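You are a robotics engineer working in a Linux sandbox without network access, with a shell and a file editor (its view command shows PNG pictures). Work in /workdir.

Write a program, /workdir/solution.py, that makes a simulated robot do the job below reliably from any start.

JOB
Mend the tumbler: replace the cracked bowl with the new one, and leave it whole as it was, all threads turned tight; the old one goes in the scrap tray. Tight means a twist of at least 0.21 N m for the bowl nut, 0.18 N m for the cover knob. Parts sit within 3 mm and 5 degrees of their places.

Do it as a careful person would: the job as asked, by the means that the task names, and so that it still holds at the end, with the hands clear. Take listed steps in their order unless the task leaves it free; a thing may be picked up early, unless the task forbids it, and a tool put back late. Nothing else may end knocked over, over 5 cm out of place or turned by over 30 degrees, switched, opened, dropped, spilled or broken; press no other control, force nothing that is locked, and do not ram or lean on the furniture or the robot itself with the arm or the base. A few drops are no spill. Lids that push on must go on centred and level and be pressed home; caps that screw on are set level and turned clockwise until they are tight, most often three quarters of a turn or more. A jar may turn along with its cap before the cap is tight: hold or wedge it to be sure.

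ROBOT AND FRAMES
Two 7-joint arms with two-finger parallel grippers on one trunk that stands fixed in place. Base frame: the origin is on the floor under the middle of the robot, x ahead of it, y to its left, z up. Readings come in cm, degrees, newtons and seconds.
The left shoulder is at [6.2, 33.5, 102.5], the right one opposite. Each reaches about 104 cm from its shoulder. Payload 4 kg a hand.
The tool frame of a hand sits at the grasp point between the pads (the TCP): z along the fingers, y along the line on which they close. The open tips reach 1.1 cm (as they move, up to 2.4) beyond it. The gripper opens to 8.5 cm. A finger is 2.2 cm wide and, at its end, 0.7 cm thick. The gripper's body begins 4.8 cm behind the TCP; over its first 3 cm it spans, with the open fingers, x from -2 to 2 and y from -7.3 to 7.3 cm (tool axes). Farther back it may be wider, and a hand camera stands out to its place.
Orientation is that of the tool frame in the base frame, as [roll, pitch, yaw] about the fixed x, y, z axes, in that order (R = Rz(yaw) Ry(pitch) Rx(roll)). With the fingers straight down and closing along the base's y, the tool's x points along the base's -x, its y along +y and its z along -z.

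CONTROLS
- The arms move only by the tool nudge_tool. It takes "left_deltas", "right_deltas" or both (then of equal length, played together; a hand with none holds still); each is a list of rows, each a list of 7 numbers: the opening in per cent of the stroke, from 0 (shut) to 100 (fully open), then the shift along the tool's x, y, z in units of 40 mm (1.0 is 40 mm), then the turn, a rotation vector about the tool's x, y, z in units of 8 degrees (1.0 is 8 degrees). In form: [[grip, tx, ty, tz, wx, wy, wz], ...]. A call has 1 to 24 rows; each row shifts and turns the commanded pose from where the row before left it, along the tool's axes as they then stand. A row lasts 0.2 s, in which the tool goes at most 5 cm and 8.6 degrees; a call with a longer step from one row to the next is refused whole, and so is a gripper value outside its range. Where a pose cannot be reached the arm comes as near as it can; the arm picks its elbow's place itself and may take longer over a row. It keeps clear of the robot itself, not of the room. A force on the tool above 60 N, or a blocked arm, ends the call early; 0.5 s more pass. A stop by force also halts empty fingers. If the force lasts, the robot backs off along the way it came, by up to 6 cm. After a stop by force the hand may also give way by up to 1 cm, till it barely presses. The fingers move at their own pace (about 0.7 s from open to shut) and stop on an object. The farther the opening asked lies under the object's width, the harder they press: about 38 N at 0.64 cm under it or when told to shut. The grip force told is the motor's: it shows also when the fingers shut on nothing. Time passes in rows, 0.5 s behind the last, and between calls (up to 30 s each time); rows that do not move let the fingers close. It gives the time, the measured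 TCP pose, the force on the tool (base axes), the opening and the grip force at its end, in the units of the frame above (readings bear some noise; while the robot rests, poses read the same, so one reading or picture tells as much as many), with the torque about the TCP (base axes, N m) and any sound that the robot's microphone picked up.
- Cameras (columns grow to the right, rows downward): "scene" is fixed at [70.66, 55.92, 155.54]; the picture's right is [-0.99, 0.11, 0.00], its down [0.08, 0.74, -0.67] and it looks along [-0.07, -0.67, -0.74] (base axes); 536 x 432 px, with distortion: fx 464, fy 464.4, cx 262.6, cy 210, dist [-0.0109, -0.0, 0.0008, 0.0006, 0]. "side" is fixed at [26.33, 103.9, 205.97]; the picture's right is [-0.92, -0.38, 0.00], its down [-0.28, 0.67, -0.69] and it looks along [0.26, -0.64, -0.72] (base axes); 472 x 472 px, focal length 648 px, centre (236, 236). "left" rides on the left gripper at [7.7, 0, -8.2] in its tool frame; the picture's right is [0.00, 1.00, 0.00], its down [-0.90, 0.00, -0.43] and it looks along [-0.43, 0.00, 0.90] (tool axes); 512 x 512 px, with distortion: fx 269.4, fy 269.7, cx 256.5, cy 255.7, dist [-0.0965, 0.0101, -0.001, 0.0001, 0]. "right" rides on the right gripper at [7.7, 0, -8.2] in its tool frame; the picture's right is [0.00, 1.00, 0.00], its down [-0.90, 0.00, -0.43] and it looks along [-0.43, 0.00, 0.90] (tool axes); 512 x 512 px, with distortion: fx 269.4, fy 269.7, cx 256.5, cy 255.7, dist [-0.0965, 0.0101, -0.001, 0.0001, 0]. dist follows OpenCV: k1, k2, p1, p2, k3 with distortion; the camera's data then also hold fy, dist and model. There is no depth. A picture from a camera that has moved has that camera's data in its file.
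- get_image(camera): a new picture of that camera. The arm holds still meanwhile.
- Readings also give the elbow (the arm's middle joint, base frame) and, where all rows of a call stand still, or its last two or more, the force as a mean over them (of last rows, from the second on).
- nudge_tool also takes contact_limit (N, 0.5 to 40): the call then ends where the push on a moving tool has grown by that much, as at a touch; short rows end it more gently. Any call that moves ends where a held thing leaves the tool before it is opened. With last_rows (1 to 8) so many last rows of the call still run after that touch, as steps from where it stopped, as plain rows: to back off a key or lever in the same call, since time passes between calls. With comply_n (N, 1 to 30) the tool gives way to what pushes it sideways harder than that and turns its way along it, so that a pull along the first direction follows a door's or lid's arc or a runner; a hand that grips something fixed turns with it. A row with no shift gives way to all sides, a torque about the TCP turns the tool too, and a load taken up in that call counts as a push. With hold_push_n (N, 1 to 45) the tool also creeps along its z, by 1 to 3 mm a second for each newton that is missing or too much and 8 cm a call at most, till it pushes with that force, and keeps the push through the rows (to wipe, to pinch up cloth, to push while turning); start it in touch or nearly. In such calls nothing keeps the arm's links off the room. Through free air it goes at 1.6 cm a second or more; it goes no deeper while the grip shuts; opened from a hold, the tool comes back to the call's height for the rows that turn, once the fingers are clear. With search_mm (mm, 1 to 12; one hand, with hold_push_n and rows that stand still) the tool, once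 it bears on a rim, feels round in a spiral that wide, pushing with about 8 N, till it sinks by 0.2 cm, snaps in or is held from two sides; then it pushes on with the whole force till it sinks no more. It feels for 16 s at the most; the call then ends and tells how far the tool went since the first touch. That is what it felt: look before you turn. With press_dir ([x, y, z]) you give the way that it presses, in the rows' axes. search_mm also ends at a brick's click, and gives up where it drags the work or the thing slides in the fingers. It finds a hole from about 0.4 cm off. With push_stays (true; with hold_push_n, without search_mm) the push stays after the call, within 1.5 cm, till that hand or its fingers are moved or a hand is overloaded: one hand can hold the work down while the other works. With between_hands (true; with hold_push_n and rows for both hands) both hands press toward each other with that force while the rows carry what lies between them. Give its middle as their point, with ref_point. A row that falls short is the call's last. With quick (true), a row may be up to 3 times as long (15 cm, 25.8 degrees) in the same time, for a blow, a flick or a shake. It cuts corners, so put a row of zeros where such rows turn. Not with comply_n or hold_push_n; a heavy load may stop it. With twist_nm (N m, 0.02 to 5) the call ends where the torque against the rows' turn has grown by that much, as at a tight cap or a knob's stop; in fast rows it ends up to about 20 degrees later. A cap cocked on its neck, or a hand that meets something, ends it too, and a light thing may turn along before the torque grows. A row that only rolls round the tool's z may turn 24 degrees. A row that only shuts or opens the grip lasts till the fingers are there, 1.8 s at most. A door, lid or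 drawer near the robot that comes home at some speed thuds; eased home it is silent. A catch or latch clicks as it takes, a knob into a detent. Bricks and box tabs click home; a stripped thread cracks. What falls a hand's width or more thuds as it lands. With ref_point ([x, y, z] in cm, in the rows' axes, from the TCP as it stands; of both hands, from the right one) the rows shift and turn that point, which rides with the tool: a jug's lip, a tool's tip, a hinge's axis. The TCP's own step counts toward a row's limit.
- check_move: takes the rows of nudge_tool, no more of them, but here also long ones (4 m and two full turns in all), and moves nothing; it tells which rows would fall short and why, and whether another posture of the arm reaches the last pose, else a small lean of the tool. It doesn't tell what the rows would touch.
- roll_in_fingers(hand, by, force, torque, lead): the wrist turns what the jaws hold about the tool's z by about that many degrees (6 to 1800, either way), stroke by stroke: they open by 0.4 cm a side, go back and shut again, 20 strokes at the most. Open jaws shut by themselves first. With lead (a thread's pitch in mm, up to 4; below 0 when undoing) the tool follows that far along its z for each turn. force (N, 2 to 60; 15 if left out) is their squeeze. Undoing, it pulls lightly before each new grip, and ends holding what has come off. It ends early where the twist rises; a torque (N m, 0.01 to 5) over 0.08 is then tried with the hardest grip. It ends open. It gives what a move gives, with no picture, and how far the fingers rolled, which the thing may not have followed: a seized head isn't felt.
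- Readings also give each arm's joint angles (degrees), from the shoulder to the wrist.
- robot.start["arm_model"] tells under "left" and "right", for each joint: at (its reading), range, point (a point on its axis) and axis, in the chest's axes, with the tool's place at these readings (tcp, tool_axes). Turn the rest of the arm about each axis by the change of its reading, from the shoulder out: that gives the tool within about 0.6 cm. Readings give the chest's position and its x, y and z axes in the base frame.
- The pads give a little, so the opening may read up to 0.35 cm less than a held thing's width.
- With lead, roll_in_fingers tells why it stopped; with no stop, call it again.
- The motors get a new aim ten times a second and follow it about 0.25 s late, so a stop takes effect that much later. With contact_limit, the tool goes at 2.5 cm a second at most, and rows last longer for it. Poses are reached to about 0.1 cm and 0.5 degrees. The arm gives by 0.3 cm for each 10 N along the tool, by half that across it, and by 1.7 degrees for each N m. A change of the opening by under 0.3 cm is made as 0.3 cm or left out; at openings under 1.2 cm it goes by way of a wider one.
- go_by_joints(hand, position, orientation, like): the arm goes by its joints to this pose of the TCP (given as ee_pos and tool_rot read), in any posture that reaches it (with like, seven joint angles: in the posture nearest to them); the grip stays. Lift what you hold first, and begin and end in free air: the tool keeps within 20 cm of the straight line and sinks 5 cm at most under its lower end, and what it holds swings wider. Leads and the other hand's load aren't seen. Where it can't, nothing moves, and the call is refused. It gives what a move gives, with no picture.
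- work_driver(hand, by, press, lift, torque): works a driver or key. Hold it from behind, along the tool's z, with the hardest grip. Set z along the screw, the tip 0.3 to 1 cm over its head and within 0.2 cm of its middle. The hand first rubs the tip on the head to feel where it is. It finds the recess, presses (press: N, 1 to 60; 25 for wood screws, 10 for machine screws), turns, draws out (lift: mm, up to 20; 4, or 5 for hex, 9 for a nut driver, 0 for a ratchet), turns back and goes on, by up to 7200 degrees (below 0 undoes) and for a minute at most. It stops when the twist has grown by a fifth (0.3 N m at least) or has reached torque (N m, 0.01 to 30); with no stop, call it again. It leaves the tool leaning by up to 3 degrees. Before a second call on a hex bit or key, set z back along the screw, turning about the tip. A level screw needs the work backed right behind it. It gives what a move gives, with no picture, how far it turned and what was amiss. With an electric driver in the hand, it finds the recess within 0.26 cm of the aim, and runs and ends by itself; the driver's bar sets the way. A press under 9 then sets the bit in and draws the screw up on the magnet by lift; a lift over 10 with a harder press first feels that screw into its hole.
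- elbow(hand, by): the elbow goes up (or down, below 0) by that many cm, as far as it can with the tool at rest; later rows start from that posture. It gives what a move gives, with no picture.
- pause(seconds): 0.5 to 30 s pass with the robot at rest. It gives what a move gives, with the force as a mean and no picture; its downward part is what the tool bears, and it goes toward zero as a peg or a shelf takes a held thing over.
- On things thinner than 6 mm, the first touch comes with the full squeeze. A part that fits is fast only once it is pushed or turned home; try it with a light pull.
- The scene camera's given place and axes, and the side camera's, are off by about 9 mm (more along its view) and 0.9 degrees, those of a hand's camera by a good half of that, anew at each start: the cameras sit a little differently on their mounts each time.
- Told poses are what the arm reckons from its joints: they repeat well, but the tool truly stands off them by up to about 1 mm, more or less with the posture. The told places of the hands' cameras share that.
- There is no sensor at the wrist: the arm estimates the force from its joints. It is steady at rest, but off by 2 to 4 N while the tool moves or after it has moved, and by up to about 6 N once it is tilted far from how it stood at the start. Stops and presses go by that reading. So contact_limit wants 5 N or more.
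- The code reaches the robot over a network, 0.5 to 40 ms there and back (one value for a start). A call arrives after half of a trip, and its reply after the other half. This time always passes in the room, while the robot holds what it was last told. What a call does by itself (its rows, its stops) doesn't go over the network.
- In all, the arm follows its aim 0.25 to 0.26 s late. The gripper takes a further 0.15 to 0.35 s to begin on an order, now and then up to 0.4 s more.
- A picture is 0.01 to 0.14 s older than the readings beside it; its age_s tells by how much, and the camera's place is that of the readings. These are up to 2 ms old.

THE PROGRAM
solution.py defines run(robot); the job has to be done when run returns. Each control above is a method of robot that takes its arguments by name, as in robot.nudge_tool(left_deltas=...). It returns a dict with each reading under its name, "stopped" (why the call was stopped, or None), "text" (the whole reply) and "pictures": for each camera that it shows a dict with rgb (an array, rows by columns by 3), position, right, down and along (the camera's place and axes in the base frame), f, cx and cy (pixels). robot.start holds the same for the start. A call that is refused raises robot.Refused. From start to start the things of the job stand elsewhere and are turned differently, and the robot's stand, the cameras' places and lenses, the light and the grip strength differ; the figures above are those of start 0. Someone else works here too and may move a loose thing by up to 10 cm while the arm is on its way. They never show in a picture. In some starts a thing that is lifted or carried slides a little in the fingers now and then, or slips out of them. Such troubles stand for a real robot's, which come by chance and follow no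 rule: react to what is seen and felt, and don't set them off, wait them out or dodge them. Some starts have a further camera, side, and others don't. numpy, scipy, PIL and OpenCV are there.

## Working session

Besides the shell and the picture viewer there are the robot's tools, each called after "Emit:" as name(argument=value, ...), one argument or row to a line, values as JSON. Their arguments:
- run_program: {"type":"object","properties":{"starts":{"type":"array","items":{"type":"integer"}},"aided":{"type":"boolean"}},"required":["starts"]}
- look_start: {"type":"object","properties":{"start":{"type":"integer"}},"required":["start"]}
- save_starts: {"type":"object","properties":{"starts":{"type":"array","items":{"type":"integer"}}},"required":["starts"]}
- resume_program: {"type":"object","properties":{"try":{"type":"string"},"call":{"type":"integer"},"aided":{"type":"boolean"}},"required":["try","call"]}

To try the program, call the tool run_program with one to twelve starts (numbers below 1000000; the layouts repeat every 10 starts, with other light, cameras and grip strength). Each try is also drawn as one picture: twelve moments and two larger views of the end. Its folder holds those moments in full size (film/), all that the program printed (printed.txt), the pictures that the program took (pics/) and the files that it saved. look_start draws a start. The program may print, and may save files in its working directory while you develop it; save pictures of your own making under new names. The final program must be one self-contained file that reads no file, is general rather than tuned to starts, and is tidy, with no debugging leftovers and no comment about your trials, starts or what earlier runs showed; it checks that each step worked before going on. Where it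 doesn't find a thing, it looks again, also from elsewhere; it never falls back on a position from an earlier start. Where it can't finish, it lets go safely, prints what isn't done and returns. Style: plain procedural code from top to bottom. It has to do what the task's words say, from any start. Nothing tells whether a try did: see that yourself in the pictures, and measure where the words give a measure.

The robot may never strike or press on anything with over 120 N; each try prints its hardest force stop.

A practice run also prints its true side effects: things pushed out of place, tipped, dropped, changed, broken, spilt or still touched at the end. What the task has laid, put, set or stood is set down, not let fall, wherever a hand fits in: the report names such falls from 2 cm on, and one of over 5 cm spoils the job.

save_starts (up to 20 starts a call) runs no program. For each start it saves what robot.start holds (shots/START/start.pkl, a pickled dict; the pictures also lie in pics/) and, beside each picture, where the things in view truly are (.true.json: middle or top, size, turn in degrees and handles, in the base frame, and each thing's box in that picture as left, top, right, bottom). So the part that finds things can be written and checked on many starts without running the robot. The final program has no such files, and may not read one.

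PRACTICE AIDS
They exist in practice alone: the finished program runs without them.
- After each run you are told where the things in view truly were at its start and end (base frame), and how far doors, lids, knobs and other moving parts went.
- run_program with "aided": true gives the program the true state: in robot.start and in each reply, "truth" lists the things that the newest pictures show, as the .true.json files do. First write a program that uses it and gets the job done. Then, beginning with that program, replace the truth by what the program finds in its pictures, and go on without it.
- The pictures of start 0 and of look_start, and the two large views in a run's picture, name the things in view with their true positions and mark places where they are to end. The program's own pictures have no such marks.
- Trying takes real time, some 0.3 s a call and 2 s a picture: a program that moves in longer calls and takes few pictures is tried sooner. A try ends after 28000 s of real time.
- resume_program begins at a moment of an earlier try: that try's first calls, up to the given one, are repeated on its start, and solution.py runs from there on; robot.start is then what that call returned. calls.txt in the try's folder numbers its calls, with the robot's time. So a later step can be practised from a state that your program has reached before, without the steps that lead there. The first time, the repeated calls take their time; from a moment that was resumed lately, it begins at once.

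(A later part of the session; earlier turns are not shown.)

```bash
cd /workdir && cat dev/p1_head.py dev/p2_vision.py
```

```text
"""Mend the tumbler with the right hand: strip it, swap the bowl, and build it up again.

Lengths are in cm and angles in degrees. The place of a part is the middle of its underside.
"""
from types import SimpleNamespace

import cv2
import numpy as np
from scipy.optimize import least_squares
from scipy.spatial.transform import Rotation

UP = np.array([0.0, 0.0, 1.0])

# The arm: its wrist must stay within ARM_SPAN of the shoulder.
SHOULDER = np.array([6.2, -33.5, 102.5])
ARM_SPAN = 72.5
HAND_LENGTH = 31.0
FINGERTIP = 2.3
OPEN, AJAR, SHUT = 55, 45, 20
EXACTLY = 0.13
# Balls that enclose the open hand and its camera: x, y, z in the tool frame, and radius.
HAND_BALLS = np.array([[0, 2.9, 1.2, 1.1], [0, -2.9, 1.2, 1.1], [0, 4.6, -3.5, 2.2], [0, -4.6, -3.5, 2.2],
                       [7.7, 0, -8.2, 3.0], [0, 0, -9, 4.5], [0, 0, -18, 5.5]])

# Where the right hand stands to see the whole bench and where it rests (point, tilt, joint angles),
# and where the left one waits and watches the tray (point, orientation).
SURVEY = np.array([42.0, -27.0, 124.0]), 40, [10, -20, 0, 99, 0, 60, 0]
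REST = np.array([60.0, -27.0, 112.0]), 20, [7, 20, 0, 80, 0, 60, 0]
WATCH = np.array([38.0, 36.0, 114.0]), [180, 32, 145]

# The bench and the tumbler. Heights other than the table's own count from the table.
TABLE_HEIGHT = 74.0
BOARD_TOP = 0.9
TRAY_SIDE, TRAY_FLOOR, TRAY_TOP = 21.0, 0.4, 2.6
RIM_TOP, ROD_TOP = 16.8, 20.6
THREAD_LENGTH = 0.48
THREAD_PITCH = 0.075
STROKE = 300.0

# rings: circles to look for (radius, height on the camera's side, height on the far side);
# seat: height of its place on the tumbler; grip: height of the pads on it; tilt: lean of the
# hand that takes it; headroom: how high it is carried over the rod; twist: the least twist at
# which it is tight, in N m.
BOWL = dict(rings=[(7.8, 7.0, 7.0), (7.1, 7.0, 7.0), (1.55, 5.65, 5.65), (0.45, 5.65, 5.65)],
            height=7.0, seat=9.5, grip=4.5, tilt=25, headroom=2.2)
SMALL = dict(grip=1.15, tilt=0, headroom=1.1)
PARTS = {
    'base': dict(rings=[(5.6, 9.5, 9.5)], seat=0.0, colour='grey'),
    'old bowl': dict(BOWL, colour='grey'),
    'new bowl': dict(BOWL, colour='blue'),
    'washer': dict(SMALL, rings=[(1.48, 0.9, 0.9), (0.52, 0.9, 0.9)], height=0.9, seat=15.1, colour='grey'),
    'nut': dict(SMALL, rings=[(1.47, 1.38, 1.38), (0.45, 1.38, 1.38)], height=1.4, seat=16.0, colour='brass',
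                twist=0.21),
    'cover': dict(rings=[(7.8, 0.85, 0.85), (0.33, 3.6, 3.6)], height=3.6, seat=15.9, grip=3.7, tilt=8,
                  headroom=1.1, colour='grey'),
    'knob': dict(SMALL, rings=[(1.48, 0.4, 1.6), (1.48, 1.6, 1.6)], lobes=0.114, height=1.75, seat=19.5,
                 colour='grey', twist=0.18),
}

# A pose is a place, the lean of the part's axis towards x and y, and the turn of its lobes.
# These say how far a fit may take each of the six from its guess.
AT_KNOWN_HEIGHT = np.array([5, 5, 0.002, 0.0002, 0.0002, 1])
AT_ANY_HEIGHT = np.array([5, 5, 2, 0.0002, 0.0002, 1])
AT_ANY_LEAN = np.array([5, 5, 2, 0.3, 0.3, 1])

# The part of the bench that is mapped.
CELL = 0.2
BENCH = np.stack(np.meshgrid(np.arange(38, 104, CELL), np.arange(-92, 46, CELL), indexing='ij'), -1)

job = SimpleNamespace()


class Setback(Exception):
    """A step went wrong and has to be begun again."""


def radius(name):
    return PARTS[name]['rings'][0][0]


def is_small(name):
    return radius(name) < 2


def at_height(point, z):
    return np.array([point[0], point[1], z])


def apart(a, b):
    """Level distance between points."""
    return np.linalg.norm(a[..., :2] - b[..., :2], axis=-1)


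# ---------------------------------------------------------------- pictures

def view_of(picture):
    return dict(rgb=cv2.GaussianBlur(picture['rgb'].astype(np.float32), (0, 0), 0.7),
                at=np.array(picture['position'], float),
                axes=np.column_stack([picture['right'], picture['down'], picture['along']]),
                focal=np.array([picture['f'], picture.get('fy', picture['f'])]),
                centre=np.array([picture['cx'], picture['cy']]),
                dist=picture.get('dist', np.zeros(5)))


def mounted(view, mount):
    """The view of the right hand's camera, if that sits on the hand as mount says."""
    tcp, tool, _ = view['hand']
    return dict(view, at=tcp + tool @ mount[:3], axes=tool @ Rotation.from_rotvec(mount[3:]).as_matrix())


def look(camera='right'):
    view = view_of(job.robot.get_image(camera=camera)['pictures'][camera])
    if camera == 'right':
        view = mounted(dict(view, hand=(*tool_pose(), job.reading['right_width'])), job.mount)
    return view


def project(view, points):
    local = (points - view['at']) @ view['axes']
    depth = np.maximum(local[..., 2], 1e-3)
    x, y = local[..., 0] / depth, local[..., 1] / depth
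    k1, k2, p1, p2, k3 = view['dist']
    r2 = np.minimum(x * x + y * y, 4.0)
    gain = 1 + r2 * (k1 + r2 * (k2 + r2 * k3))
    bent = np.stack([x * gain + 2 * p1 * x * y + p2 * (r2 + 2 * x * x),
                     y * gain + p1 * (r2 + 2 * y * y) + 2 * p2 * x * y], -1)
    return bent * view['focal'] + view['centre']


def sample(view, pixels):
    """Colours at a table of pixel positions."""
    return cv2.remap(view['rgb'], pixels.astype(np.float32), None, cv2.INTER_LINEAR,
                     borderMode=cv2.BORDER_REPLICATE)


def in_sight(view, points):
    """Which points lie inside the picture and are not hidden by the camera's own gripper."""
    pixels = project(view, points)
    seen = np.all((pixels > 3) & (pixels < np.array(view['rgb'].shape[1::-1]) - 4), -1)
    if 'hand' in view:
        tcp, tool, width = view['hand']
        eye = (view['at'] - tcp) @ tool
        rays = (points - view['at']) @ tool
        for x, end in ((2.0, -2.0), (1.1, 2.4), (0.0, 2.4), (-1.1, 2.4), (-2.0, -2.0)):
            share = (x - eye[0]) / np.minimum(rays[..., 0], -1e-6)
            out = np.abs(eye[1] + share * rays[..., 1]) - width / 2
            z = eye[2] + share * rays[..., 2]
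            finger = (z < end) & (out > -0.1) & (out < 1.2 + 0.9 * (2.4 - z))
            seen &= (share > 1) | ~(finger | (z < -3.2))
    return seen


def colour_map(view, z):
    """Masks by colour of the bench as it would look from above if all of it stood at height z."""
    points = np.dstack([BENCH, np.full(BENCH.shape[:2], z)])
    seen = in_sight(view, points)
    smooth = cv2.GaussianBlur(sample(view, project(view, points)), (0, 0), 0.7)
    red, green, blue = np.moveaxis(np.log(smooth + 12), -1, 0)
    warmth, greenness = red - blue, green - (red + blue) / 2
    muted = np.abs(warmth - 0.03) < 0.3
    masks = dict(green=muted & (greenness > 0.07), grey=muted & (greenness <= 0.07), blue=warmth < -0.45,
                 red=(red - green > 0.55) & (green - blue < 0.35), brass=(warmth > 0.33) & (red - green < 0.4))
    return dict({colour: mask & seen for colour, mask in masks.items()},
                warmth=warmth, greenness=greenness, picture=smooth, seen=seen)


def mean_within(values, region, weights=1.0):
    """For each point of the bench, the mean of the values in this region round it."""
    return cv2.filter2D(values.astype(np.float32), -1, (weights * region / region.sum()).astype(np.float32),
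                        borderType=cv2.BORDER_CONSTANT)


def circles(view, name, lowest, highest):
    """Places between two heights where the picture has circles of the part's size and colour, best first.

    On the map of the lowest height, a part that stands higher only looks larger.
    """
    rim, eye = PARTS[name]['rings'][0][2], view['at']
    plane = lowest + rim
    colours = colour_map(view, plane)
    down, across = np.gradient(colours['picture'], axis=(0, 1))
    edges = np.sum((down + 1j * across) ** 2, -1) / (np.sum(down ** 2 + across ** 2, -1) + 20) * colours['seen']
    step = CELL / max(radius(name), 3) * 1.3
    scales = np.exp(np.arange(0, max(np.log((eye[2] - plane) / max(eye[2] - highest - rim, 9)), 0) + step / 2, step))
    scores = []
    for scale in scales:
        steps = CELL / scale * np.arange(-int(scale * radius(name) / CELL) - 3, int(scale * radius(name) / CELL) + 4)
        spokes = steps[:, None] + 1j * steps
        rings = np.any([np.abs(np.abs(spokes) - size) < 0.14 for size, _, far in PARTS[name]['rings'] if far == rim], 0)
        roundness = sum(mean_within(part(edges), rings, part(np.exp(2j * np.angle(spokes)))) for part in (np.real, np.imag))
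        scores.append(roundness * mean_within(colours[PARTS[name]['colour']], np.abs(spokes) < radius(name)))
    score, scale = np.max(scores, 0), scales[np.argmax(scores, 0)]
    found = []
    while len(found) < 6 and score.max() > 0.12:
        cell = np.unravel_index(np.argmax(score), score.shape)
        found.append(eye + (at_height(BENCH[cell], plane) - eye) / scale[cell] - rim * UP)
        score[apart(BENCH, BENCH[cell]) < 2] = 0
    return found


def distance_inside(mask):
    return CELL * cv2.distanceTransform(mask.astype(np.uint8), cv2.DIST_L2, 5)


def find_board(colours):
    """For each point of the bench, how far it lies inside the parts board: the greenest large field."""
    plain = colours['green'] & (colours['warmth'] < np.median(colours['warmth'][colours['green']]) + 0.12)
    count, labels = cv2.connectedComponents((distance_inside(plain) > 1.5).astype(np.uint8))
    fields = [labels == label for label in range(1, count) if 150 < CELL ** 2 * np.sum(labels == label) < 900]
    board = np.zeros(plain.shape, np.uint8)
    if fields:
        field = max(fields, key=lambda mask: colours['greenness'][mask].mean())
        middle, sides, turn = cv2.minAreaRect(cv2.findNonZero(field.astype(np.uint8)))
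        corners = cv2.boxPoints((middle, tuple(side + 2 * 2.5 / CELL for side in sides), turn))
        cv2.fillConvexPoly(board, np.round(corners).astype(np.int32), 1)
    return distance_inside(board) - distance_inside(1 - board)


def find_tray(view):
    """The middle of the red tray's floor, or None. What hides a part of the tray counts neither way."""
    masks = colour_map(view, job.table + TRAY_TOP - 0.5)
    steps = CELL * np.arange(-75, 76)
    x, y = np.meshgrid(steps, steps, indexing='ij')
    best, place = 0.3, None
    for turn in np.radians(np.arange(0, 90, 6)):
        out = np.maximum(np.abs(x * np.cos(turn) + y * np.sin(turn)), np.abs(y * np.cos(turn) - x * np.sin(turn)))
        score = mean_within(1.0 * masks['red'] - masks['green'], out < TRAY_SIDE / 2)
        if score.max() > best:
            best = score.max()
            place = at_height(BENCH[np.unravel_index(np.argmax(score), score.shape)], job.table + TRAY_FLOOR)
    return place


# ---------------------------------------------------------------- fitting a part's circles to a picture

def upright(place):
    return np.r_[place, 0.0, 0.0, 0.0]


def axes_of(pose):
    return Rotation.from_rotvec([-pose[4], pose[3], 0]).as_matrix()


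def leanings(name, pose):
    """The pose itself and then, for a large part, others that lean every way about the middle of its rim."""
    poses = [pose]
    for lean in () if is_small(name) else (0.2, 0.45):
        for angle in np.radians(np.arange(0, 360, 45)):
            other = np.r_[pose[:3], lean * np.cos(angle), lean * np.sin(angle), 0]
            other[:3] += PARTS[name]['rings'][0][2] * (axes_of(pose) - axes_of(other))[:, 2]
            poses.append(other)
    return poses


def ring_points(view, name, pose):
    """Points round each circle of the part as this view shows it."""
    frame = axes_of(pose)
    eye = (view['at'] - pose[:3]) @ frame
    rings = []
    for size, near, far in PARTS[name]['rings']:
        angle = np.linspace(0, 2 * np.pi, int(45 * np.sqrt(size)), endpoint=False)
        spokes = np.column_stack([np.cos(angle), np.sin(angle)])
        length = size + PARTS[name].get('lobes', 0) * np.cos(6 * angle - pose[5])
        height = far + (near - far) * np.clip((spokes @ eye[:2] - size) * 2 + 0.5, 0, 1)
        rings.append(pose[:3] + np.column_stack([spokes * length[:, None], height]) @ frame.T)
    return rings


def outline(view, name, pose):
    """The points of the part's circles, their outward directions in the picture, and which are in sight."""
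    rings = ring_points(view, name, pose)
    along = np.vstack([project(view, np.roll(ring, -1, 0)) - project(view, np.roll(ring, 1, 0)) for ring in rings])
    normals = np.column_stack([-along[:, 1], along[:, 0]]) / (np.linalg.norm(along, axis=1)[:, None] + 1e-9)
    points = np.vstack(rings)
    return points, normals, in_sight(view, points)


def contrast(view, pixels, step):
    return np.linalg.norm(sample(view, pixels + step) - sample(view, pixels - step), axis=-1)


def edge_likeness(view, pixels, normals):
    """Near 1 where the picture has an edge that lies across the normal."""
    across, along = contrast(view, pixels, normals), contrast(view, pixels, normals[:, ::-1] * [1, -1])
    return (across - along) / (across + along + 5)


def support(view, name, pose):
    """How much of the part's outline the picture bears out, from 0 to 1."""
    points, normals, seen = outline(view, name, pose)
    likeness = edge_likeness(view, project(view, points)[None], normals)[0]
    return np.sum(seen & (likeness > 0.3)) / max(seen.sum(), 0.4 * len(seen))


def scan(view, name, pose, span):
    """The pose, shifted by up to span each way, whose outline best meets the edges in the picture."""
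    step = 1.2 * np.linalg.norm(view['at'] - pose[:3]) / view['focal'][0]
    steps = np.linspace(-span, span, 2 * min(int(span / step), 25) + 3)
    shifts = np.stack(np.meshgrid(steps, steps, [0.0]), -1).reshape(-1, 3)
    best, found = -np.inf, pose
    for phase in np.arange(6) * np.pi / 3 if 'lobes' in PARTS[name] else [0.0]:
        points, normals, seen = outline(view, name, np.r_[pose[:5], phase])
        score = edge_likeness(view, project(view, points + shifts[:, None]), normals) @ seen
        if score.max() > best:
            best, found = score.max(), np.r_[pose[:3] + shifts[np.argmax(score)], pose[3:5], phase]
    return found


def nearest_edges(view, name, pose, reach):
    """The strongest edge within reach pixels of each outline point: its pixel, normal and weight."""
    points, normals, seen = outline(view, name, pose)
    steps = np.arange(-reach - 0.5, reach + 0.6, 0.5)
    pixels = project(view, points)
    slope = contrast(view, pixels[:, None] + steps[:, None] * normals[:, None], 0.7 * normals[:, None])
    peak = np.argmax(slope[:, 1:-1], 1) + 1
    before, top, after = (slope[np.arange(len(peak)), peak + k] for k in (-1, 0, 1))
    offset = steps[peak] + 0.25 * np.clip((before - after) / np.minimum(before - 2 * top + after, -1e-6), -1, 1)
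    edges = pixels + offset[:, None] * normals
    crisp = (top >= np.maximum(before, after)) & (edge_likeness(view, edges[None], normals)[0] > 0.25)
    return edges, normals, (seen & crisp) * top / (top + 8)


def misfit(view, name, pose, edges, bloom=0.0):
    pixels, normals, weights = edges
    points = np.vstack(ring_points(view, name, pose))
    return weights * (np.sum((project(view, points) - pixels) * normals, 1) + bloom)


def fit(views, name, guesses, leeway):
    """The one pose that best suits the edges in all the views, given a guess for each view."""
    first = pose = guesses[0]
    for reach in (3, 1.5):
        edges = [nearest_edges(view, name, guess, reach) for view, guess in zip(views, guesses)]
        pose = least_squares(
            lambda p: np.concatenate([misfit(v, name, p, e) for v, e in zip(views, edges)]
                                     + [0.3 * (p - first) / leeway]),
            pose, loss='soft_l1', f_scale=reach / 5, x_scale=np.minimum(leeway, 1), max_nfev=25).x
        guesses = [pose] * len(views)
    return pose


def match(view, name, guess, span, leeway=AT_KNOWN_HEIGHT, least=0.55):
    """The pose of the part if the view shows it within span of this pose, else None."""
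    pose = fit([view], name, [scan(view, name, guess, span)], leeway)
    return pose if support(view, name, pose) > least else None


def mistaken(view, name, pose):
    """Whether what was taken for this part is another: a bowl for the cover, a part's middle for a small part."""
    ray = pose[:3] + PARTS[name]['rings'][0][2] * UP - view['at']
    for part, place in {**{part: job.axis + PARTS[part]['seat'] * UP for part in job.stack[1:]}, **job.places}.items():
        aside = np.linalg.norm(np.cross(place + PARTS[part]['rings'][-1][2] * UP - view['at'], ray / np.linalg.norm(ray)))
        if part != name and is_small(name) and aside < 1.5:
            return True
        if name == 'cover' and part == 'old bowl' and aside < 5:
            return match(view, part, upright(place), 1.0, AT_ANY_HEIGHT, least=0.69) is not None
    return False


def best_of(views, name, poses):
    """Of these poses, the first that the views bear out clearly, or else the best that they bear out at all."""
    best, found = 0.5, None
    for pose in poses:
        borne = 0 if pose is None else min(support(view, name, pose) for view in views)
        if borne > best:
            best, found = borne, pose
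        if borne > 0.75:
            break
    return found


def freedom(name):
    return AT_ANY_HEIGHT if is_small(name) else AT_ANY_LEAN


def sight(view, name, expected, lowest, highest):
    """The pose of the part: where it is expected, or else anywhere in the view between these heights."""
    def poses():
        guesses = [upright(place) for place in circles(view, name, lowest, highest)]
        for guess in guesses + [other for guess in guesses[:2] for other in leanings(name, guess)[1:]]:
            leans = guess[3:5].any()
            pose = match(view, name, guess, 1.5 if leans else 0.5, AT_ANY_LEAN if leans else AT_ANY_HEIGHT, least=0.68)
            yield None if pose is None or mistaken(view, name, pose) else pose

    pose = match(view, name, upright(expected), 0.7, AT_ANY_HEIGHT)
    return best_of([view], name, poses()) if pose is None else pose


def triangulate(above, aslant, name, seen):
    """The pose of a part that was seen from above, with its height and lean from a second view, or None."""
    def poses():
        for guess in leanings(name, seen):
            first = guess if guess is seen else match(above, name, guess, 1.5, AT_ANY_HEIGHT)
            second = None if first is None else match(aslant, name, first, 1.0)
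            yield None if second is None else fit([above, aslant], name, [first, second], freedom(name))

    return best_of([above, aslant], name, poses())


def calibrate(views, place):
    """Where the camera truly sits on the hand, and where the cover is, from views of it all round."""
    told = np.r_[job.mount, place, 0.3]
    leeway = np.array([0.5, 0.5, 0.8, 0.009, 0.009, 0.009, 5, 5, 0.02, 0.3])
    values = told
    for reach in (30, 12, 4, 2):
        edges = [nearest_edges(mounted(view, values[:6]), 'cover', upright(values[6:9]), reach) for view in views]
        values = least_squares(
            lambda p: np.concatenate([misfit(mounted(v, p[:6]), 'cover', upright(p[6:9]), e, bloom=p[9])
                                      for v, e in zip(views, edges)] + [0.3 * (p - told) / leeway]),
            values, loss='cauchy', f_scale=max(0.5, reach / 8), x_scale=np.minimum(leeway, 1), max_nfev=40).x
    return values[:6], values[6:9]
```

```bash
cd /workdir && cat dev/p3_motion.py
```

```text
# ---------------------------------------------------------------- moving the hand

def orientation(angles):
    return Rotation.from_euler('xyz', angles, degrees=True).as_matrix()


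def tool_pose():
    return np.array(job.reading['right_ee_pos'], float), orientation(job.reading['right_tool_rot'])


def bearing(point):
    return np.degrees(np.arctan2(point[1] - SHOULDER[1], point[0] - SHOULDER[0]))


def facing(point, tilt=0.0, turn=0.0):
    """Tool axes for work at this point: fingers down, leaning out by tilt, the camera on the far side."""
    return orientation([180, -tilt, bearing(point) + turn])


def spare_reach(tcp, tool):
    return ARM_SPAN - np.linalg.norm(tcp - HAND_LENGTH * tool[:, 2] - SHOULDER)


def rows_between(start, old, point, tool, pace):
    """Steps (shift and turn, in the tool's axes) along the straight line from one pose to another."""
    turn = Rotation.from_matrix(old.T @ tool).as_rotvec(degrees=True)
    count = max(1, int(np.ceil(max(np.linalg.norm(point - start) / pace, np.linalg.norm(turn) / 8))))
    return [np.r_[(point - start) / count @ old @ Rotation.from_rotvec(turn * i / count, degrees=True).as_matrix(),
                  turn / count] for i in range(count)]


def as_deltas(steps, opening):
    return [[opening, *(step / [4, 4, 4, 8, 8, 8]).tolist()] for step in steps]


def play(steps, **limits):
    """Runs the steps and tells whether they ran to their end. A part that leaves the fingers is a setback."""
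    for first in range(0, len(steps), 24):
        rows = steps[first:first + 24]
        job.reading = job.robot.nudge_tool(right_deltas=as_deltas(rows, job.opening), **limits)
        tcp, tool = job.aim
        for row in rows:
            tcp, tool = tcp + tool @ row[:3], tool @ Rotation.from_rotvec(row[3:], degrees=True).as_matrix()
        job.aim = tool_pose() if job.reading['stopped'] else (tcp, tool)
        if job.held and job.reading['right_width'] < 2.4:
            job.fallen, job.held = job.held, None
            job.lost_at = at_height(tool_pose()[0], job.table)
            raise Setback(f'the {job.fallen} slipped out of the fingers')
        if job.reading['stopped']:
            return False
    return True


def set_opening(opening):
    if opening != job.opening:
        job.opening = opening
        play([np.zeros(6)])


def move(point, tool, pace=3.0, **limits):
    """Rows count from the pose last commanded, which is kept in job.aim."""
    return play(rows_between(*job.aim, point, tool, pace), **limits)


def is_near(pose, point, tool, within):
    return (np.linalg.norm(pose[0] - point) < within
            and Rotation.from_matrix(pose[1].T @ tool).magnitude() < within / 8)


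def go(point, tool, within=0.5):
    """Moves through free air, and corrects till the hand is that near."""
    for _ in range(4):
        if not is_near(job.aim, point, tool, 0.02) and not move(point, tool):
            raise Setback('the hand met something on its way')
        if is_near(tool_pose(), point, tool, within):
            return
        job.aim = tool_pose()
    if not is_near(tool_pose(), point, tool, within + 0.3):
        raise Setback('the arm fell short of its aim')


def feel_to(z, pace=0.25, force=6):
    """Moves the TCP straight up or down to this height, gently. Tells whether it got there without a touch."""
    tcp, tool = job.aim
    return move(at_height(tcp, z), tool, pace, contact_limit=force) and abs(tool_pose()[0][2] - z) < 0.35


def hand_turn():
    """How many degrees the upright hand stands anticlockwise of its middle position."""
    tcp, tool = job.aim
    return (np.degrees(np.arctan2(tool[1, 0], tool[0, 0])) - bearing(tcp) + 180) % 360 - 180


def roll_to(turn, follow_thread=False, **limits):
    """Rolls the upright hand to this turn, rising or sinking with the thread if asked to."""
    angle = hand_turn() - turn
    count = max(1, int(np.ceil(abs(angle) / 23.5)))
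    sink = follow_thread * THREAD_PITCH * angle / 360
    return play([np.array([0, 0, sink, 0, 0, angle]) / count] * count, **limits)


def cruise_height(over_tumbler):
    """The height of the TCP at which the hand and its load clear the tumbler, or else the things on the bench.

    A part that has slipped may have come to rest on top of them.
    """
    if job.held:
        hang = PARTS[job.held]['headroom'] - (tool_pose()[1] @ job.hold)[2]
    else:
        hang = FINGERTIP + 1.3 + (PARTS[job.fallen]['height'] if job.fallen else 0)
    return job.table + hang + (ROD_TOP if over_tumbler else BOARD_TOP + BOWL['height'] + 0.5)


def by_tumbler(points):
    return apart(points, job.axis) < 17


def travel(point, tool, within=0.5):
    """Takes the hand to this point, or as near above it as is safe, passing over whatever stands between."""
    start, old = job.aim
    safe = cruise_height(by_tumbler(start))
    if start[2] < safe - 0.3 and not by_tumbler(start):
        go(at_height(start, safe), old)
    elif start[2] < safe - 0.3 and not feel_to(safe, pace=0.5, force=12):
        raise Setback('the hand caught on something as it rose')
    start, high = job.aim[0], cruise_height(True)
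    end = at_height(point, max(point[2], cruise_height(by_tumbler(point))))
    shares = np.linspace(0, 1, 50)
    crossing = shares[by_tumbler(start + shares[:, None] * (end - start))]
    turn = Rotation.from_matrix(old.T @ tool).as_rotvec()
    for share in crossing[[0, -1]] if len(crossing) else []:
        via = start + share * (end - start)
        if via[2] < high - 0.3:
            axes = old @ Rotation.from_rotvec(share * turn).as_matrix()
            via[2] = high
            while spare_reach(via, axes) < 0:
                via -= 0.01 * at_height(via - SHOULDER, 0)
            go(via, axes, within=1.0)
    go(end, tool, within)


def cell_of(points):
    cells = np.round((points[..., :2] - BENCH[0, 0]) / CELL).astype(int)
    return tuple(np.clip(cells, 0, np.array(BENCH.shape[:2]) - 1).T)


def gaps(tcp, tool, name):
    """The gaps between the open hand and the things that stand about, other than this part."""
    balls = tcp + HAND_BALLS[:, :3] @ tool.T
    things = [(job.axis, radius('cover'), RIM_TOP), (job.axis, 1.6, ROD_TOP + 0.6), *job.obstacles,
              *((place, radius(other), PARTS[other]['height']) for other, place in job.places.items() if other != name)]
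    offsets = [(apart(balls, place) - size, balls[:, 2] - place[2] - height) for place, size, height in things]
    if tcp[2] - FINGERTIP < job.table + BOARD_TOP:
        offsets.append((-job.board[cell_of(balls)], balls[:, 2] - job.table - BOARD_TOP))
    return np.linalg.norm(np.maximum(offsets, 0), axis=1) - HAND_BALLS[:, 3]


def grasp_point(name, place, tool, axis=UP):
    """Where the TCP stands when the pads are on the part and their corners clear of what it lies on."""
    return place + max(PARTS[name]['grip'], 0.2 + np.abs(axis @ tool) @ [1.1, 0, 0.9]) * axis - 1.4 * tool[:, 2]


def approach(name, pose):
    """The tilt and the tool axes with which the hand best gets at the part; unusual ones only where needed."""
    frame, usual = axes_of(pose), PARTS[name]['tilt']

    def merit(angles):
        tool = frame @ facing(pose, *angles)
        tcp = grasp_point(name, pose[:3], tool, frame[:, 2])
        reach = spare_reach(at_height(tcp, max(tcp[2], cruise_height(by_tumbler(tcp)))), tool)
        room = gaps(tcp, tool, name)
        return (3 * min(reach, 0) + np.minimum(room - 0.1, 0).sum() + 0.1 * np.minimum(room - 1, 0).sum()
                - 0.03 * abs(angles[0] - usual) - 0.0005 * abs(angles[1]))

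    tilt, turn = max(((usual + more, turn) for more in (-24, -12, 0, 12, 24, 36) for turn in range(-150, 151, 15)),
                     key=merit)
    return tilt, frame @ facing(pose, tilt, turn)


def other_side():
    """The turn of the hand for looking: it changes with each new attempt at a step."""
    return (0, 40, -40, 80, -80)[job.attempt % 5]


def look_down(point, tilt=0, height=0.0):
    """A view with the camera right above this point, from as low as is safe or from this height."""
    for lean in range(tilt, 46, 5):
        tool = facing(point, lean, other_side())
        tcp = point - tool @ job.mount[:3]
        tcp[2] = max(height, cruise_height(by_tumbler(tcp) or by_tumbler(point)))
        if spare_reach(tcp, tool) > 0:
            break
    travel(tcp, tool)
    return look()


# ---------------------------------------------------------------- looking round

def swing_to(point, tilt, joints):
    """Goes by the joints, which also puts the arm back in a good posture."""
    job.reading = job.robot.go_by_joints(hand='right', position=point.tolist(), orientation=[180, -tilt, 0], like=joints)
    job.aim = tool_pose()


def withdraw():
    set_opening(OPEN)
    travel(REST[0], orientation([180, -REST[1], 0]))


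def survey():
    """A view of the whole bench. The hand must be high and clear."""
    swing_to(SURVEY[0] + [0, other_side() / 10, 0], *SURVEY[1:])
    view = look()
    swing_to(*REST)
    return view


def bench_levels():
    return job.table, job.table + BOARD_TOP


def map_bench():
    """Notes where the new bowl, the tray and the board are, and how much bare room lies round each point."""
    withdraw()
    view = survey()
    if job.board is None or 'new bowl' in job.places:
        seen = sight(view, 'new bowl', job.places.get('new bowl', job.axis), *bench_levels())
        if seen is not None:
            job.places['new bowl'] = at_height(seen, job.table + BOARD_TOP)
    job.tray = find_tray(view)
    colours = colour_map(view, job.table + BOARD_TOP)
    if job.board is None:
        job.board = find_board(colours)
    behind_bowl = distance_inside(~colours['blue']) < 0.8
    bare = colours['green'] | behind_bowl | (np.abs(job.board) < 1.8)
    job.room = distance_inside(cv2.medianBlur(bare.astype(np.uint8), 5))


def free_spot(name, taken=()):
    """The best place on the bench to lay this part, away from the taken places (each with its radius)."""
    size, tilt = radius(name), PARTS[name]['tilt']
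    taken = [*taken, *(obstacle[:2] for obstacle in job.obstacles),
             *((place, radius(other)) for other, place in job.places.items() if other != name)]
    level = np.maximum(job.board - min(size, 3.0) - 1, -job.board - size - 0.5)
    best, spot = -np.inf, None
    for cell in map(tuple, 5 * np.argwhere(np.minimum(job.room - size, level)[::5, ::5] > 0)):
        place = at_height(BENCH[cell], job.table + BOARD_TOP * (job.board[cell] > 0))
        tool = facing(place, tilt)
        tcp = grasp_point(name, place, tool)
        reach = spare_reach(tcp + 10 * UP, tool)
        if reach < 0:
            continue
        margin = min(job.room[cell] - size, level[cell], gaps(tcp, tool, name).min(), apart(place, job.axis) - 17,
                     job.room[cell_of(tcp + tool @ job.mount[:3])] - 2,
                     *(apart(place, other) - max(size, 4) - other_size for other, other_size in taken))
        merit = (min(margin, 1.5) + 0.3 * min(margin, 3) + 0.08 * min(reach, 11) + 0.15 * min(job.room[cell], 9)
                 + 0.5 * (job.board[cell] > 0) - 0.015 * apart(place, job.axis))
        if margin > 0 and merit > best:
            best, spot = merit, place
    if spot is None:
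        raise Setback(f'there is no room to lay the {name} down')
    return spot


def choose_spot(name):
    """Where this part goes when it comes off."""
    if name == 'old bowl':
        if job.tray is None:
            raise Setback('the scrap tray is not to be seen')
        return job.tray
    if name == 'knob' and 'cover' in job.stack and 'old bowl' in job.stack:
        return free_spot(name, [(free_spot('cover'), radius('cover') + 1)])
    return free_spot(name)


def examine(name, place):
    """The pose of the part if it lies about here, from two close views; the hand is then ready to take it."""
    for _ in range(3):
        above = look_down(place, PARTS[name]['tilt'])
        seen = sight(above, name, place, job.table, job.table + ROD_TOP)
        if seen is None:
            return None
        place = seen[:3] if seen[2] > job.table + 2 else at_height(seen, np.clip(seen[2], *bench_levels()))
        if apart(seen, above['at']) < 1.5:
            _, tool = approach(name, np.r_[place, seen[3:]])
            tcp = grasp_point(name, place, tool)
            travel(tcp, tool)
            if is_small(name) and job.aim[0][2] > tcp[2] + 4:
                feel_to(tcp[2] + 4, pace=0.5)
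            return triangulate(above, look(), name, seen)
    return None


def locate(name):
    """The pose of a part that is off the rod. Looks where it was last known to be, and then all over the bench."""
    set_opening(OPEN)
    last = job.places.get(name, job.lost_at)
    pose = examine(name, last)
    stands = [np.array([x, y, job.table]) for x in (60, 74) for y in (-62, -40, -18, 6)]
    for stand in [last, *sorted(stands, key=lambda point: apart(point, last))]:
        if pose is None:
            view = look_down(stand - [7, 0, 0], tilt=25, height=job.table + 26)
            seen = sight(view, name, last, job.table, job.table + ROD_TOP)
            pose = None if seen is None else examine(name, seen[:3])
    if pose is None:
        raise Setback(f'the {name} is nowhere to be seen')
    if name in job.places:
        job.places[name] = pose[:3]
    return pose


def find_rod():
    """Looks down on the tumbler and notes where it stands. Gives the view, and its top large part if that shows."""
    set_opening(OPEN)
    marker = [part for part in job.stack if not is_small(part)][-1]
    level = job.table + PARTS[marker]['seat']
    for _ in range(3):
        above = look_down(job.axis)
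        seen = sight(above, marker, at_height(job.axis, level), level, level)
        if seen is None or abs(seen[2] - level) > 1:
            return above, None
        shift = apart(seen, job.axis)
        if marker == 'base' or shift > 0.25:
            job.axis = at_height(seen, job.table)
        if shift < 1:
            break
    return above, marker


def on_rod(name):
    """The pose of the part if it is on the rod, else None. A large part would hide the one below it."""
    above, showing = find_rod()
    seat = job.table + PARTS[name]['seat']
    seen = match(above, name, upright(at_height(job.axis, seat)), 0.5, AT_ANY_HEIGHT)
    if seen is None or not (is_small(name) or showing in (name, None)):
        return None
    travel(job.axis, facing(job.axis, PARTS[name]['tilt'] if job.fallen else 0, other_side()))
    pose = triangulate(above, look(), name, seen)
    return pose if pose is not None and pose[2] > seat - 0.45 and np.hypot(*pose[3:5]) < 0.08 else None


# ---------------------------------------------------------------- taking, carrying and laying down

def shut_on(name):
    set_opening(SHUT)
    if not 2.6 < job.reading['right_width'] < 3.4:
        set_opening(OPEN)
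        raise Setback(f'the fingers did not close on the {name}')


def reach_round(name, place, tool, axis=UP):
    """Brings the open fingers down round the part. Where they meet something, they keep away from it next time."""
    tcp = grasp_point(name, place, tool, axis)
    set_opening(OPEN)
    if apart(tool_pose()[0], tcp) > 2:
        travel(tcp, tool)
    go(at_height(tcp, job.aim[0][2]), tool, within=EXACTLY)
    if not feel_to(tcp[2], pace=0.45, force=7):
        job.obstacles += [(tool_pose()[0] + tool @ [0, side, FINGERTIP], 0.3, 0) for side in (-2.7, 2.7)]
        raise Setback(f'the fingers met something above the {name}')


def take_hold(name, place):
    """Notes that the fingers now hold the part, which has this place."""
    tcp, tool = tool_pose()
    job.held, job.hold = name, (place - tcp) @ tool * [1, 0, 1]
    job.fallen, job.obstacles = None, []
    job.places.pop(name, None)
    job.stack = [part for part in job.stack if part != name]


def held_place():
    tcp, tool = tool_pose()
    return tcp + tool @ job.hold


def seen_hold():
    """The place of the held part in the tool's axes, as the camera sees it; far off if it does not."""
    tcp, tool = tool_pose()
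    leeway = AT_KNOWN_HEIGHT if is_small(job.held) else AT_ANY_LEAN
    pose = match(look(), job.held, upright(held_place()), 0.5, leeway)
    return np.full(3, 99.0) if pose is None else (pose[:3] - tcp) @ tool


def carry_to(point, within=0.5):
    """Carries the held part to above this point, keeping it upright."""
    tool = facing(point, job.tilt)
    travel(point - tool @ job.hold, tool, within)


def lower_onto(level, beyond=0.7):
    """Lowers the held part till it bears on something. Gives how far above the expected level that is."""
    above = np.inf
    while True:
        before = above
        feel_to(tool_pose()[0][2] + level - beyond - held_place()[2])
        above = held_place()[2] - level
        if above < 0.45 or before - above < 0.3:
            return above


def let_go():
    job.held = None
    set_opening(OPEN)


def lay_down():
    """Sets the held part down at its spot on the bench."""
    name = job.held
    carry_to(job.spot)
    if name == 'old bowl':
        tray = find_tray(look('left'))
        if tray is not None and apart(tray, job.spot) > 3.5:
            job.spot = job.tray = tray
            carry_to(job.spot)
    feel_to(tool_pose()[0][2] + job.spot[2] + 1.5 - held_place()[2], pace=0.5)
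    if lower_onto(job.spot[2], beyond=BOARD_TOP + 0.7) > 1.5:
        job.obstacles.append((job.spot, 4, 0))
        job.spot = free_spot(name)
        raise Setback(f'something lies where the {name} was to go')
    job.places[name] = at_height(job.spot, np.clip(held_place()[2], job.table, job.table + BOARD_TOP))
    let_go()
```

```bash
cd /workdir && cat dev/p4_task.py
```

```text
# ---------------------------------------------------------------- threads

def regrip(name, turn, rise=0.0):
    """Opens, rolls to this turn, and takes the threaded part again, which stands this far over its seat."""
    set_opening(AJAR)
    roll_to(turn)
    job.idle_torques.append(job.reading['right_wrist_torque'][2])
    tool = facing(job.axis, 0, turn)
    go(grasp_point(name, job.axis + (PARTS[name]['seat'] + rise) * UP, tool), tool, within=0.3)
    shut_on(name)


def comes_free(name):
    """Tries with two light pulls whether the gripped part is off its thread; if it is, the hand holds it."""
    for _ in range(2):
        z = tool_pose()[0][2]
        feel_to(z + 0.3, pace=0.15, force=7)
        if tool_pose()[0][2] < z + 0.15:
            return False
    tcp, tool = tool_pose()
    take_hold(name, tcp - grasp_point(name, np.zeros(3), tool))
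    roll_to(0)
    return True


def unscrew(name, rise):
    """Turns the part, which stands this far over its seat, off its thread, and ends holding it."""
    lead = THREAD_PITCH * STROKE / 360
    for _ in range(14):
        regrip(name, -STROKE / 2, rise)
        roll_to(STROKE / 2, follow_thread=True)
        rise = min(rise + lead, THREAD_LENGTH)
        if rise + lead > THREAD_LENGTH and comes_free(name):
            return
    raise Setback(f'the {name} does not come off its thread')


def felt_twist():
    """The torque about the upright, in N m, that turns the hand back, less what is read with empty fingers."""
    return job.reading['right_wrist_torque'][2] - np.mean(job.idle_torques[-16:])


def tighten(name):
    """Turns on in small steps till their mean twist is well over the one needed. Tells whether it came to that.

    The pads slip on the part at a twist that the thread bears, so it cannot be overdone.
    """
    regrip(name, 90)
    twists = []
    while len(twists) < 4 or (np.mean(twists[-8:]) > 0.12 and len(twists) < 24):
        roll_to(hand_turn() - 8)
        twists.append(felt_twist())
        if len(twists) >= 12 and min(np.mean(twists[-8:]), np.mean(twists[-4:])) > PARTS[name]['twist'] + 0.04:
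            print(f'The {name} is tight: {np.mean(twists[-8:]):.2f} N m.')
            return True
    return False


def screw_on(name):
    """Turns the gripped part, which bears on the top of its thread, down till it is tight."""
    for stroke in range(16):
        ran_free = roll_to(-STROKE / 2, follow_thread=True, twist_nm=0.25) and felt_twist() < 0.18
        if not ran_free and tighten(name):
            return
        if stroke == 1 and comes_free(name):
            raise Setback(f'the {name} did not catch its thread')
        regrip(name, STROKE / 2)
    raise Setback(f'the {name} does not get tight')


# ---------------------------------------------------------------- the steps of the job

def find_tumbler(name):
    """Brings both arms to their stations, finds the tumbler by its cover, and calibrates the camera on it."""
    reading = job.reading
    steps = rows_between(np.array(reading['left_ee_pos']), orientation(reading['left_tool_rot']),
                         WATCH[0], orientation(WATCH[1]), 4.0)
    job.robot.nudge_tool(left_deltas=as_deltas(steps[:24], 100))
    if job.axis is not None:
        withdraw()
    set_opening(OPEN)
    views = [survey()]
    level = TABLE_HEIGHT + PARTS[name]['seat']
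    poses = [match(views[0], name, upright(place), 1.0, AT_ANY_HEIGHT) for place in circles(views[0], name, level, level)]
    poses = [pose for pose in poses if pose is not None]
    if not poses:
        raise Setback('the tumbler is not to be seen')
    job.axis = at_height(poses[0], TABLE_HEIGHT)
    heading = facing(job.axis)
    for out, aside, height, tilt, turn in ((-5, 0, 27, 30, 0), (-5, -4, 26, 0, 140), (-5, 4, 26, 0, 45),
                                           (-2, -4, 25, 0, -50), (0, 0, 25, 0, -145), (0, 0, 25, 0, 0)):
        go(job.axis + heading @ [out, aside, -height], facing(job.axis, tilt, turn))
        views.append(look())
    mount, place = calibrate(views, at_height(job.axis, level))
    if min(support(mounted(view, mount), name, upright(place)) for view in views) < 0.5:
        raise Setback('the views of the cover do not agree')
    job.mount, job.table = mount, place[2] - PARTS[name]['seat']
    job.axis = job.lost_at = at_height(place, job.table)


def lift_off(name, pose):
    """Takes the part that is on the rod into the hand."""
    rise = pose[2] - job.table - PARTS[name]['seat']
    rise *= rise > 0.3
    place = job.axis + (PARTS[name]['seat'] + rise) * UP
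    job.tilt = PARTS[name]['tilt']
    reach_round(name, place, facing(job.axis, job.tilt))
    if 'twist' in PARTS[name] and rise < THREAD_LENGTH + 0.5:
        unscrew(name, min(rise, THREAD_LENGTH))
    else:
        shut_on(name)
        take_hold(name, place)


def pick_up(name):
    """Finds the part where it lies and takes it into the hand. Tells whether it is held as usual."""
    pose = locate(name)
    level = min(bench_levels(), key=lambda z: abs(z - pose[2]))
    lies_flat = abs(pose[2] - level) < 0.25 and np.hypot(*pose[3:5]) < 0.03
    if lies_flat:
        pose = upright(at_height(pose, level))
    job.tilt, tool = approach(name, pose)
    reach_round(name, pose[:3], tool, axes_of(pose)[:, 2])
    shut_on(name)
    take_hold(name, pose[:3])
    if np.hypot(*pose[3:5]) > 0.05:
        carry_to(pose[:3])
    return lies_flat and job.tilt == PARTS[name]['tilt']


def set_aside(name):
    """Takes the part off the tumbler, or up from where it fell, and lays it down, unless that has been done."""
    if name in job.places:
        return
    map_bench()
    job.spot = choose_spot(name)
    pose = on_rod(name)
    if pose is not None:
        lift_off(name, pose)
    elif name in job.stack:
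        raise Setback(f'the {name} is not to be seen on the tumbler')
    else:
        pick_up(name)
    lay_down()


def scrap(name):
    """Sees to it that the old bowl stands in the tray."""
    set_aside(name)
    for _ in range(3):
        map_bench()
        job.spot = choose_spot(name)
        pose = locate(name)
        if apart(pose, job.spot) < 3 and pose[2] < job.spot[2] + 0.6:
            return
        pick_up(name)
        lay_down()
    raise Setback(f'the {name} does not stay in the tray')


def slide_onto_rod(name):
    """Lowers the held part down the rod onto its seat or its thread. Where it bears on the tip, it feels round."""
    taken = seen_hold()
    if apart(taken, job.hold) > 0.3:
        raise Setback(f'the {name} does not sit squarely in the fingers')
    carry_to(job.axis, within=EXACTLY)
    seat = job.table + PARTS[name]['seat'] + (THREAD_LENGTH if 'twist' in PARTS[name] else 0)
    for probe in range(8):
        above = lower_onto(seat)
        if above < -0.45:
            break
        if above < 0.45 or (above < PARTS[name]['headroom'] and np.linalg.norm(seen_hold() - taken) > 0.2):
            job.held, job.lost_at = None, job.axis
            return
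        feel_to(tool_pose()[0][2] + 0.6)
        aside = 0.12 * min(probe, 1) * np.array([np.cos(2.4 * probe), np.sin(2.4 * probe), 0])
        tool = facing(job.axis, job.tilt)
        go(at_height(job.axis + aside - tool @ job.hold, job.aim[0][2]), tool, within=EXACTLY)
    raise Setback(f'the {name} did not go down onto its seat')


def put_on(name):
    """Puts the part in its place on the tumbler, tightens it if it has a thread, and checks how it sits."""
    set_aside(name)
    find_rod()
    job.spot = job.places[name]
    if not pick_up(name):
        job.spot = free_spot(name)
        raise Setback(f'the {name} lay awkwardly and is laid down afresh')
    job.spot = held_place()
    slide_onto_rod(name)
    if 'twist' in PARTS[name]:
        screw_on(name)
    let_go()
    job.stack.append(name)
    pose = on_rod(name)
    if pose is None or abs(pose[2] - job.table - PARTS[name]['seat']) > 0.3 or apart(pose, job.axis) > 0.3:
        job.stack.remove(name)
        raise Setback(f'the {name} does not sit in its place')
    if name == 'nut':
        job.axis = at_height(pose, job.table)


def free_the_hand():
    """Lays down what the hand holds, and opens it."""
    for _ in range(4):
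        if job.held:
            try:
                lay_down()
            except (Setback, job.robot.Refused) as reason:
                print(f'Setback: {reason}.')
    if job.held:
        lower_onto(job.table)
    let_go()


def persist(step, name):
    """Does a step, beginning it again after a setback. Tells whether it was done."""
    for job.attempt in range(8):
        try:
            step(name)
            return True
        except (Setback, job.robot.Refused) as reason:
            print(f'Setback: {reason}.')
            free_the_hand()
    return False


STEPS = [(find_tumbler, 'cover', 'find the tumbler'),
         (set_aside, 'knob', 'unscrew the knob'),
         (set_aside, 'cover', 'take off the cover'),
         (set_aside, 'nut', 'unscrew the nut'),
         (set_aside, 'washer', 'take off the washer'),
         (set_aside, 'old bowl', 'take off the cracked bowl'),
         (scrap, 'old bowl', 'put the cracked bowl in the tray'),
         (put_on, 'new bowl', 'put on the new bowl'),
         (put_on, 'washer', 'put on the washer'),
         (put_on, 'nut', 'screw the nut tight'),
         (put_on, 'cover', 'put on the cover'),
         (put_on, 'knob', 'screw the knob tight'),
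         (scrap, 'old bowl', 'check that the cracked bowl is still in the tray')]


def begin(robot):
    vars(job).update(robot=robot, reading=robot.start, opening=100, attempt=0, idle_torques=[],
                     table=TABLE_HEIGHT, axis=None, tray=None, board=None, places={}, obstacles=[],
                     held=None, hold=None, tilt=0, spot=None, fallen=None, lost_at=None,
                     stack=['base', 'old bowl', 'washer', 'nut', 'cover', 'knob'])
    tcp, tool = job.aim = tool_pose()
    told = view_of(robot.start['pictures']['right'])
    job.mount = np.r_[(told['at'] - tcp) @ tool, Rotation.from_matrix(tool.T @ told['axes']).as_rotvec()]


def run(robot):
    begin(robot)
    for index, (step, name, _) in enumerate(STEPS):
        if not persist(step, name):
            print('Not done: ' + '; '.join(words for _, _, words in STEPS[index:]) + '.')
            break
    else:
        print('The tumbler is mended and the cracked bowl is in the tray.')
    if job.axis is not None:
        persist(lambda _: withdraw(), None)
```

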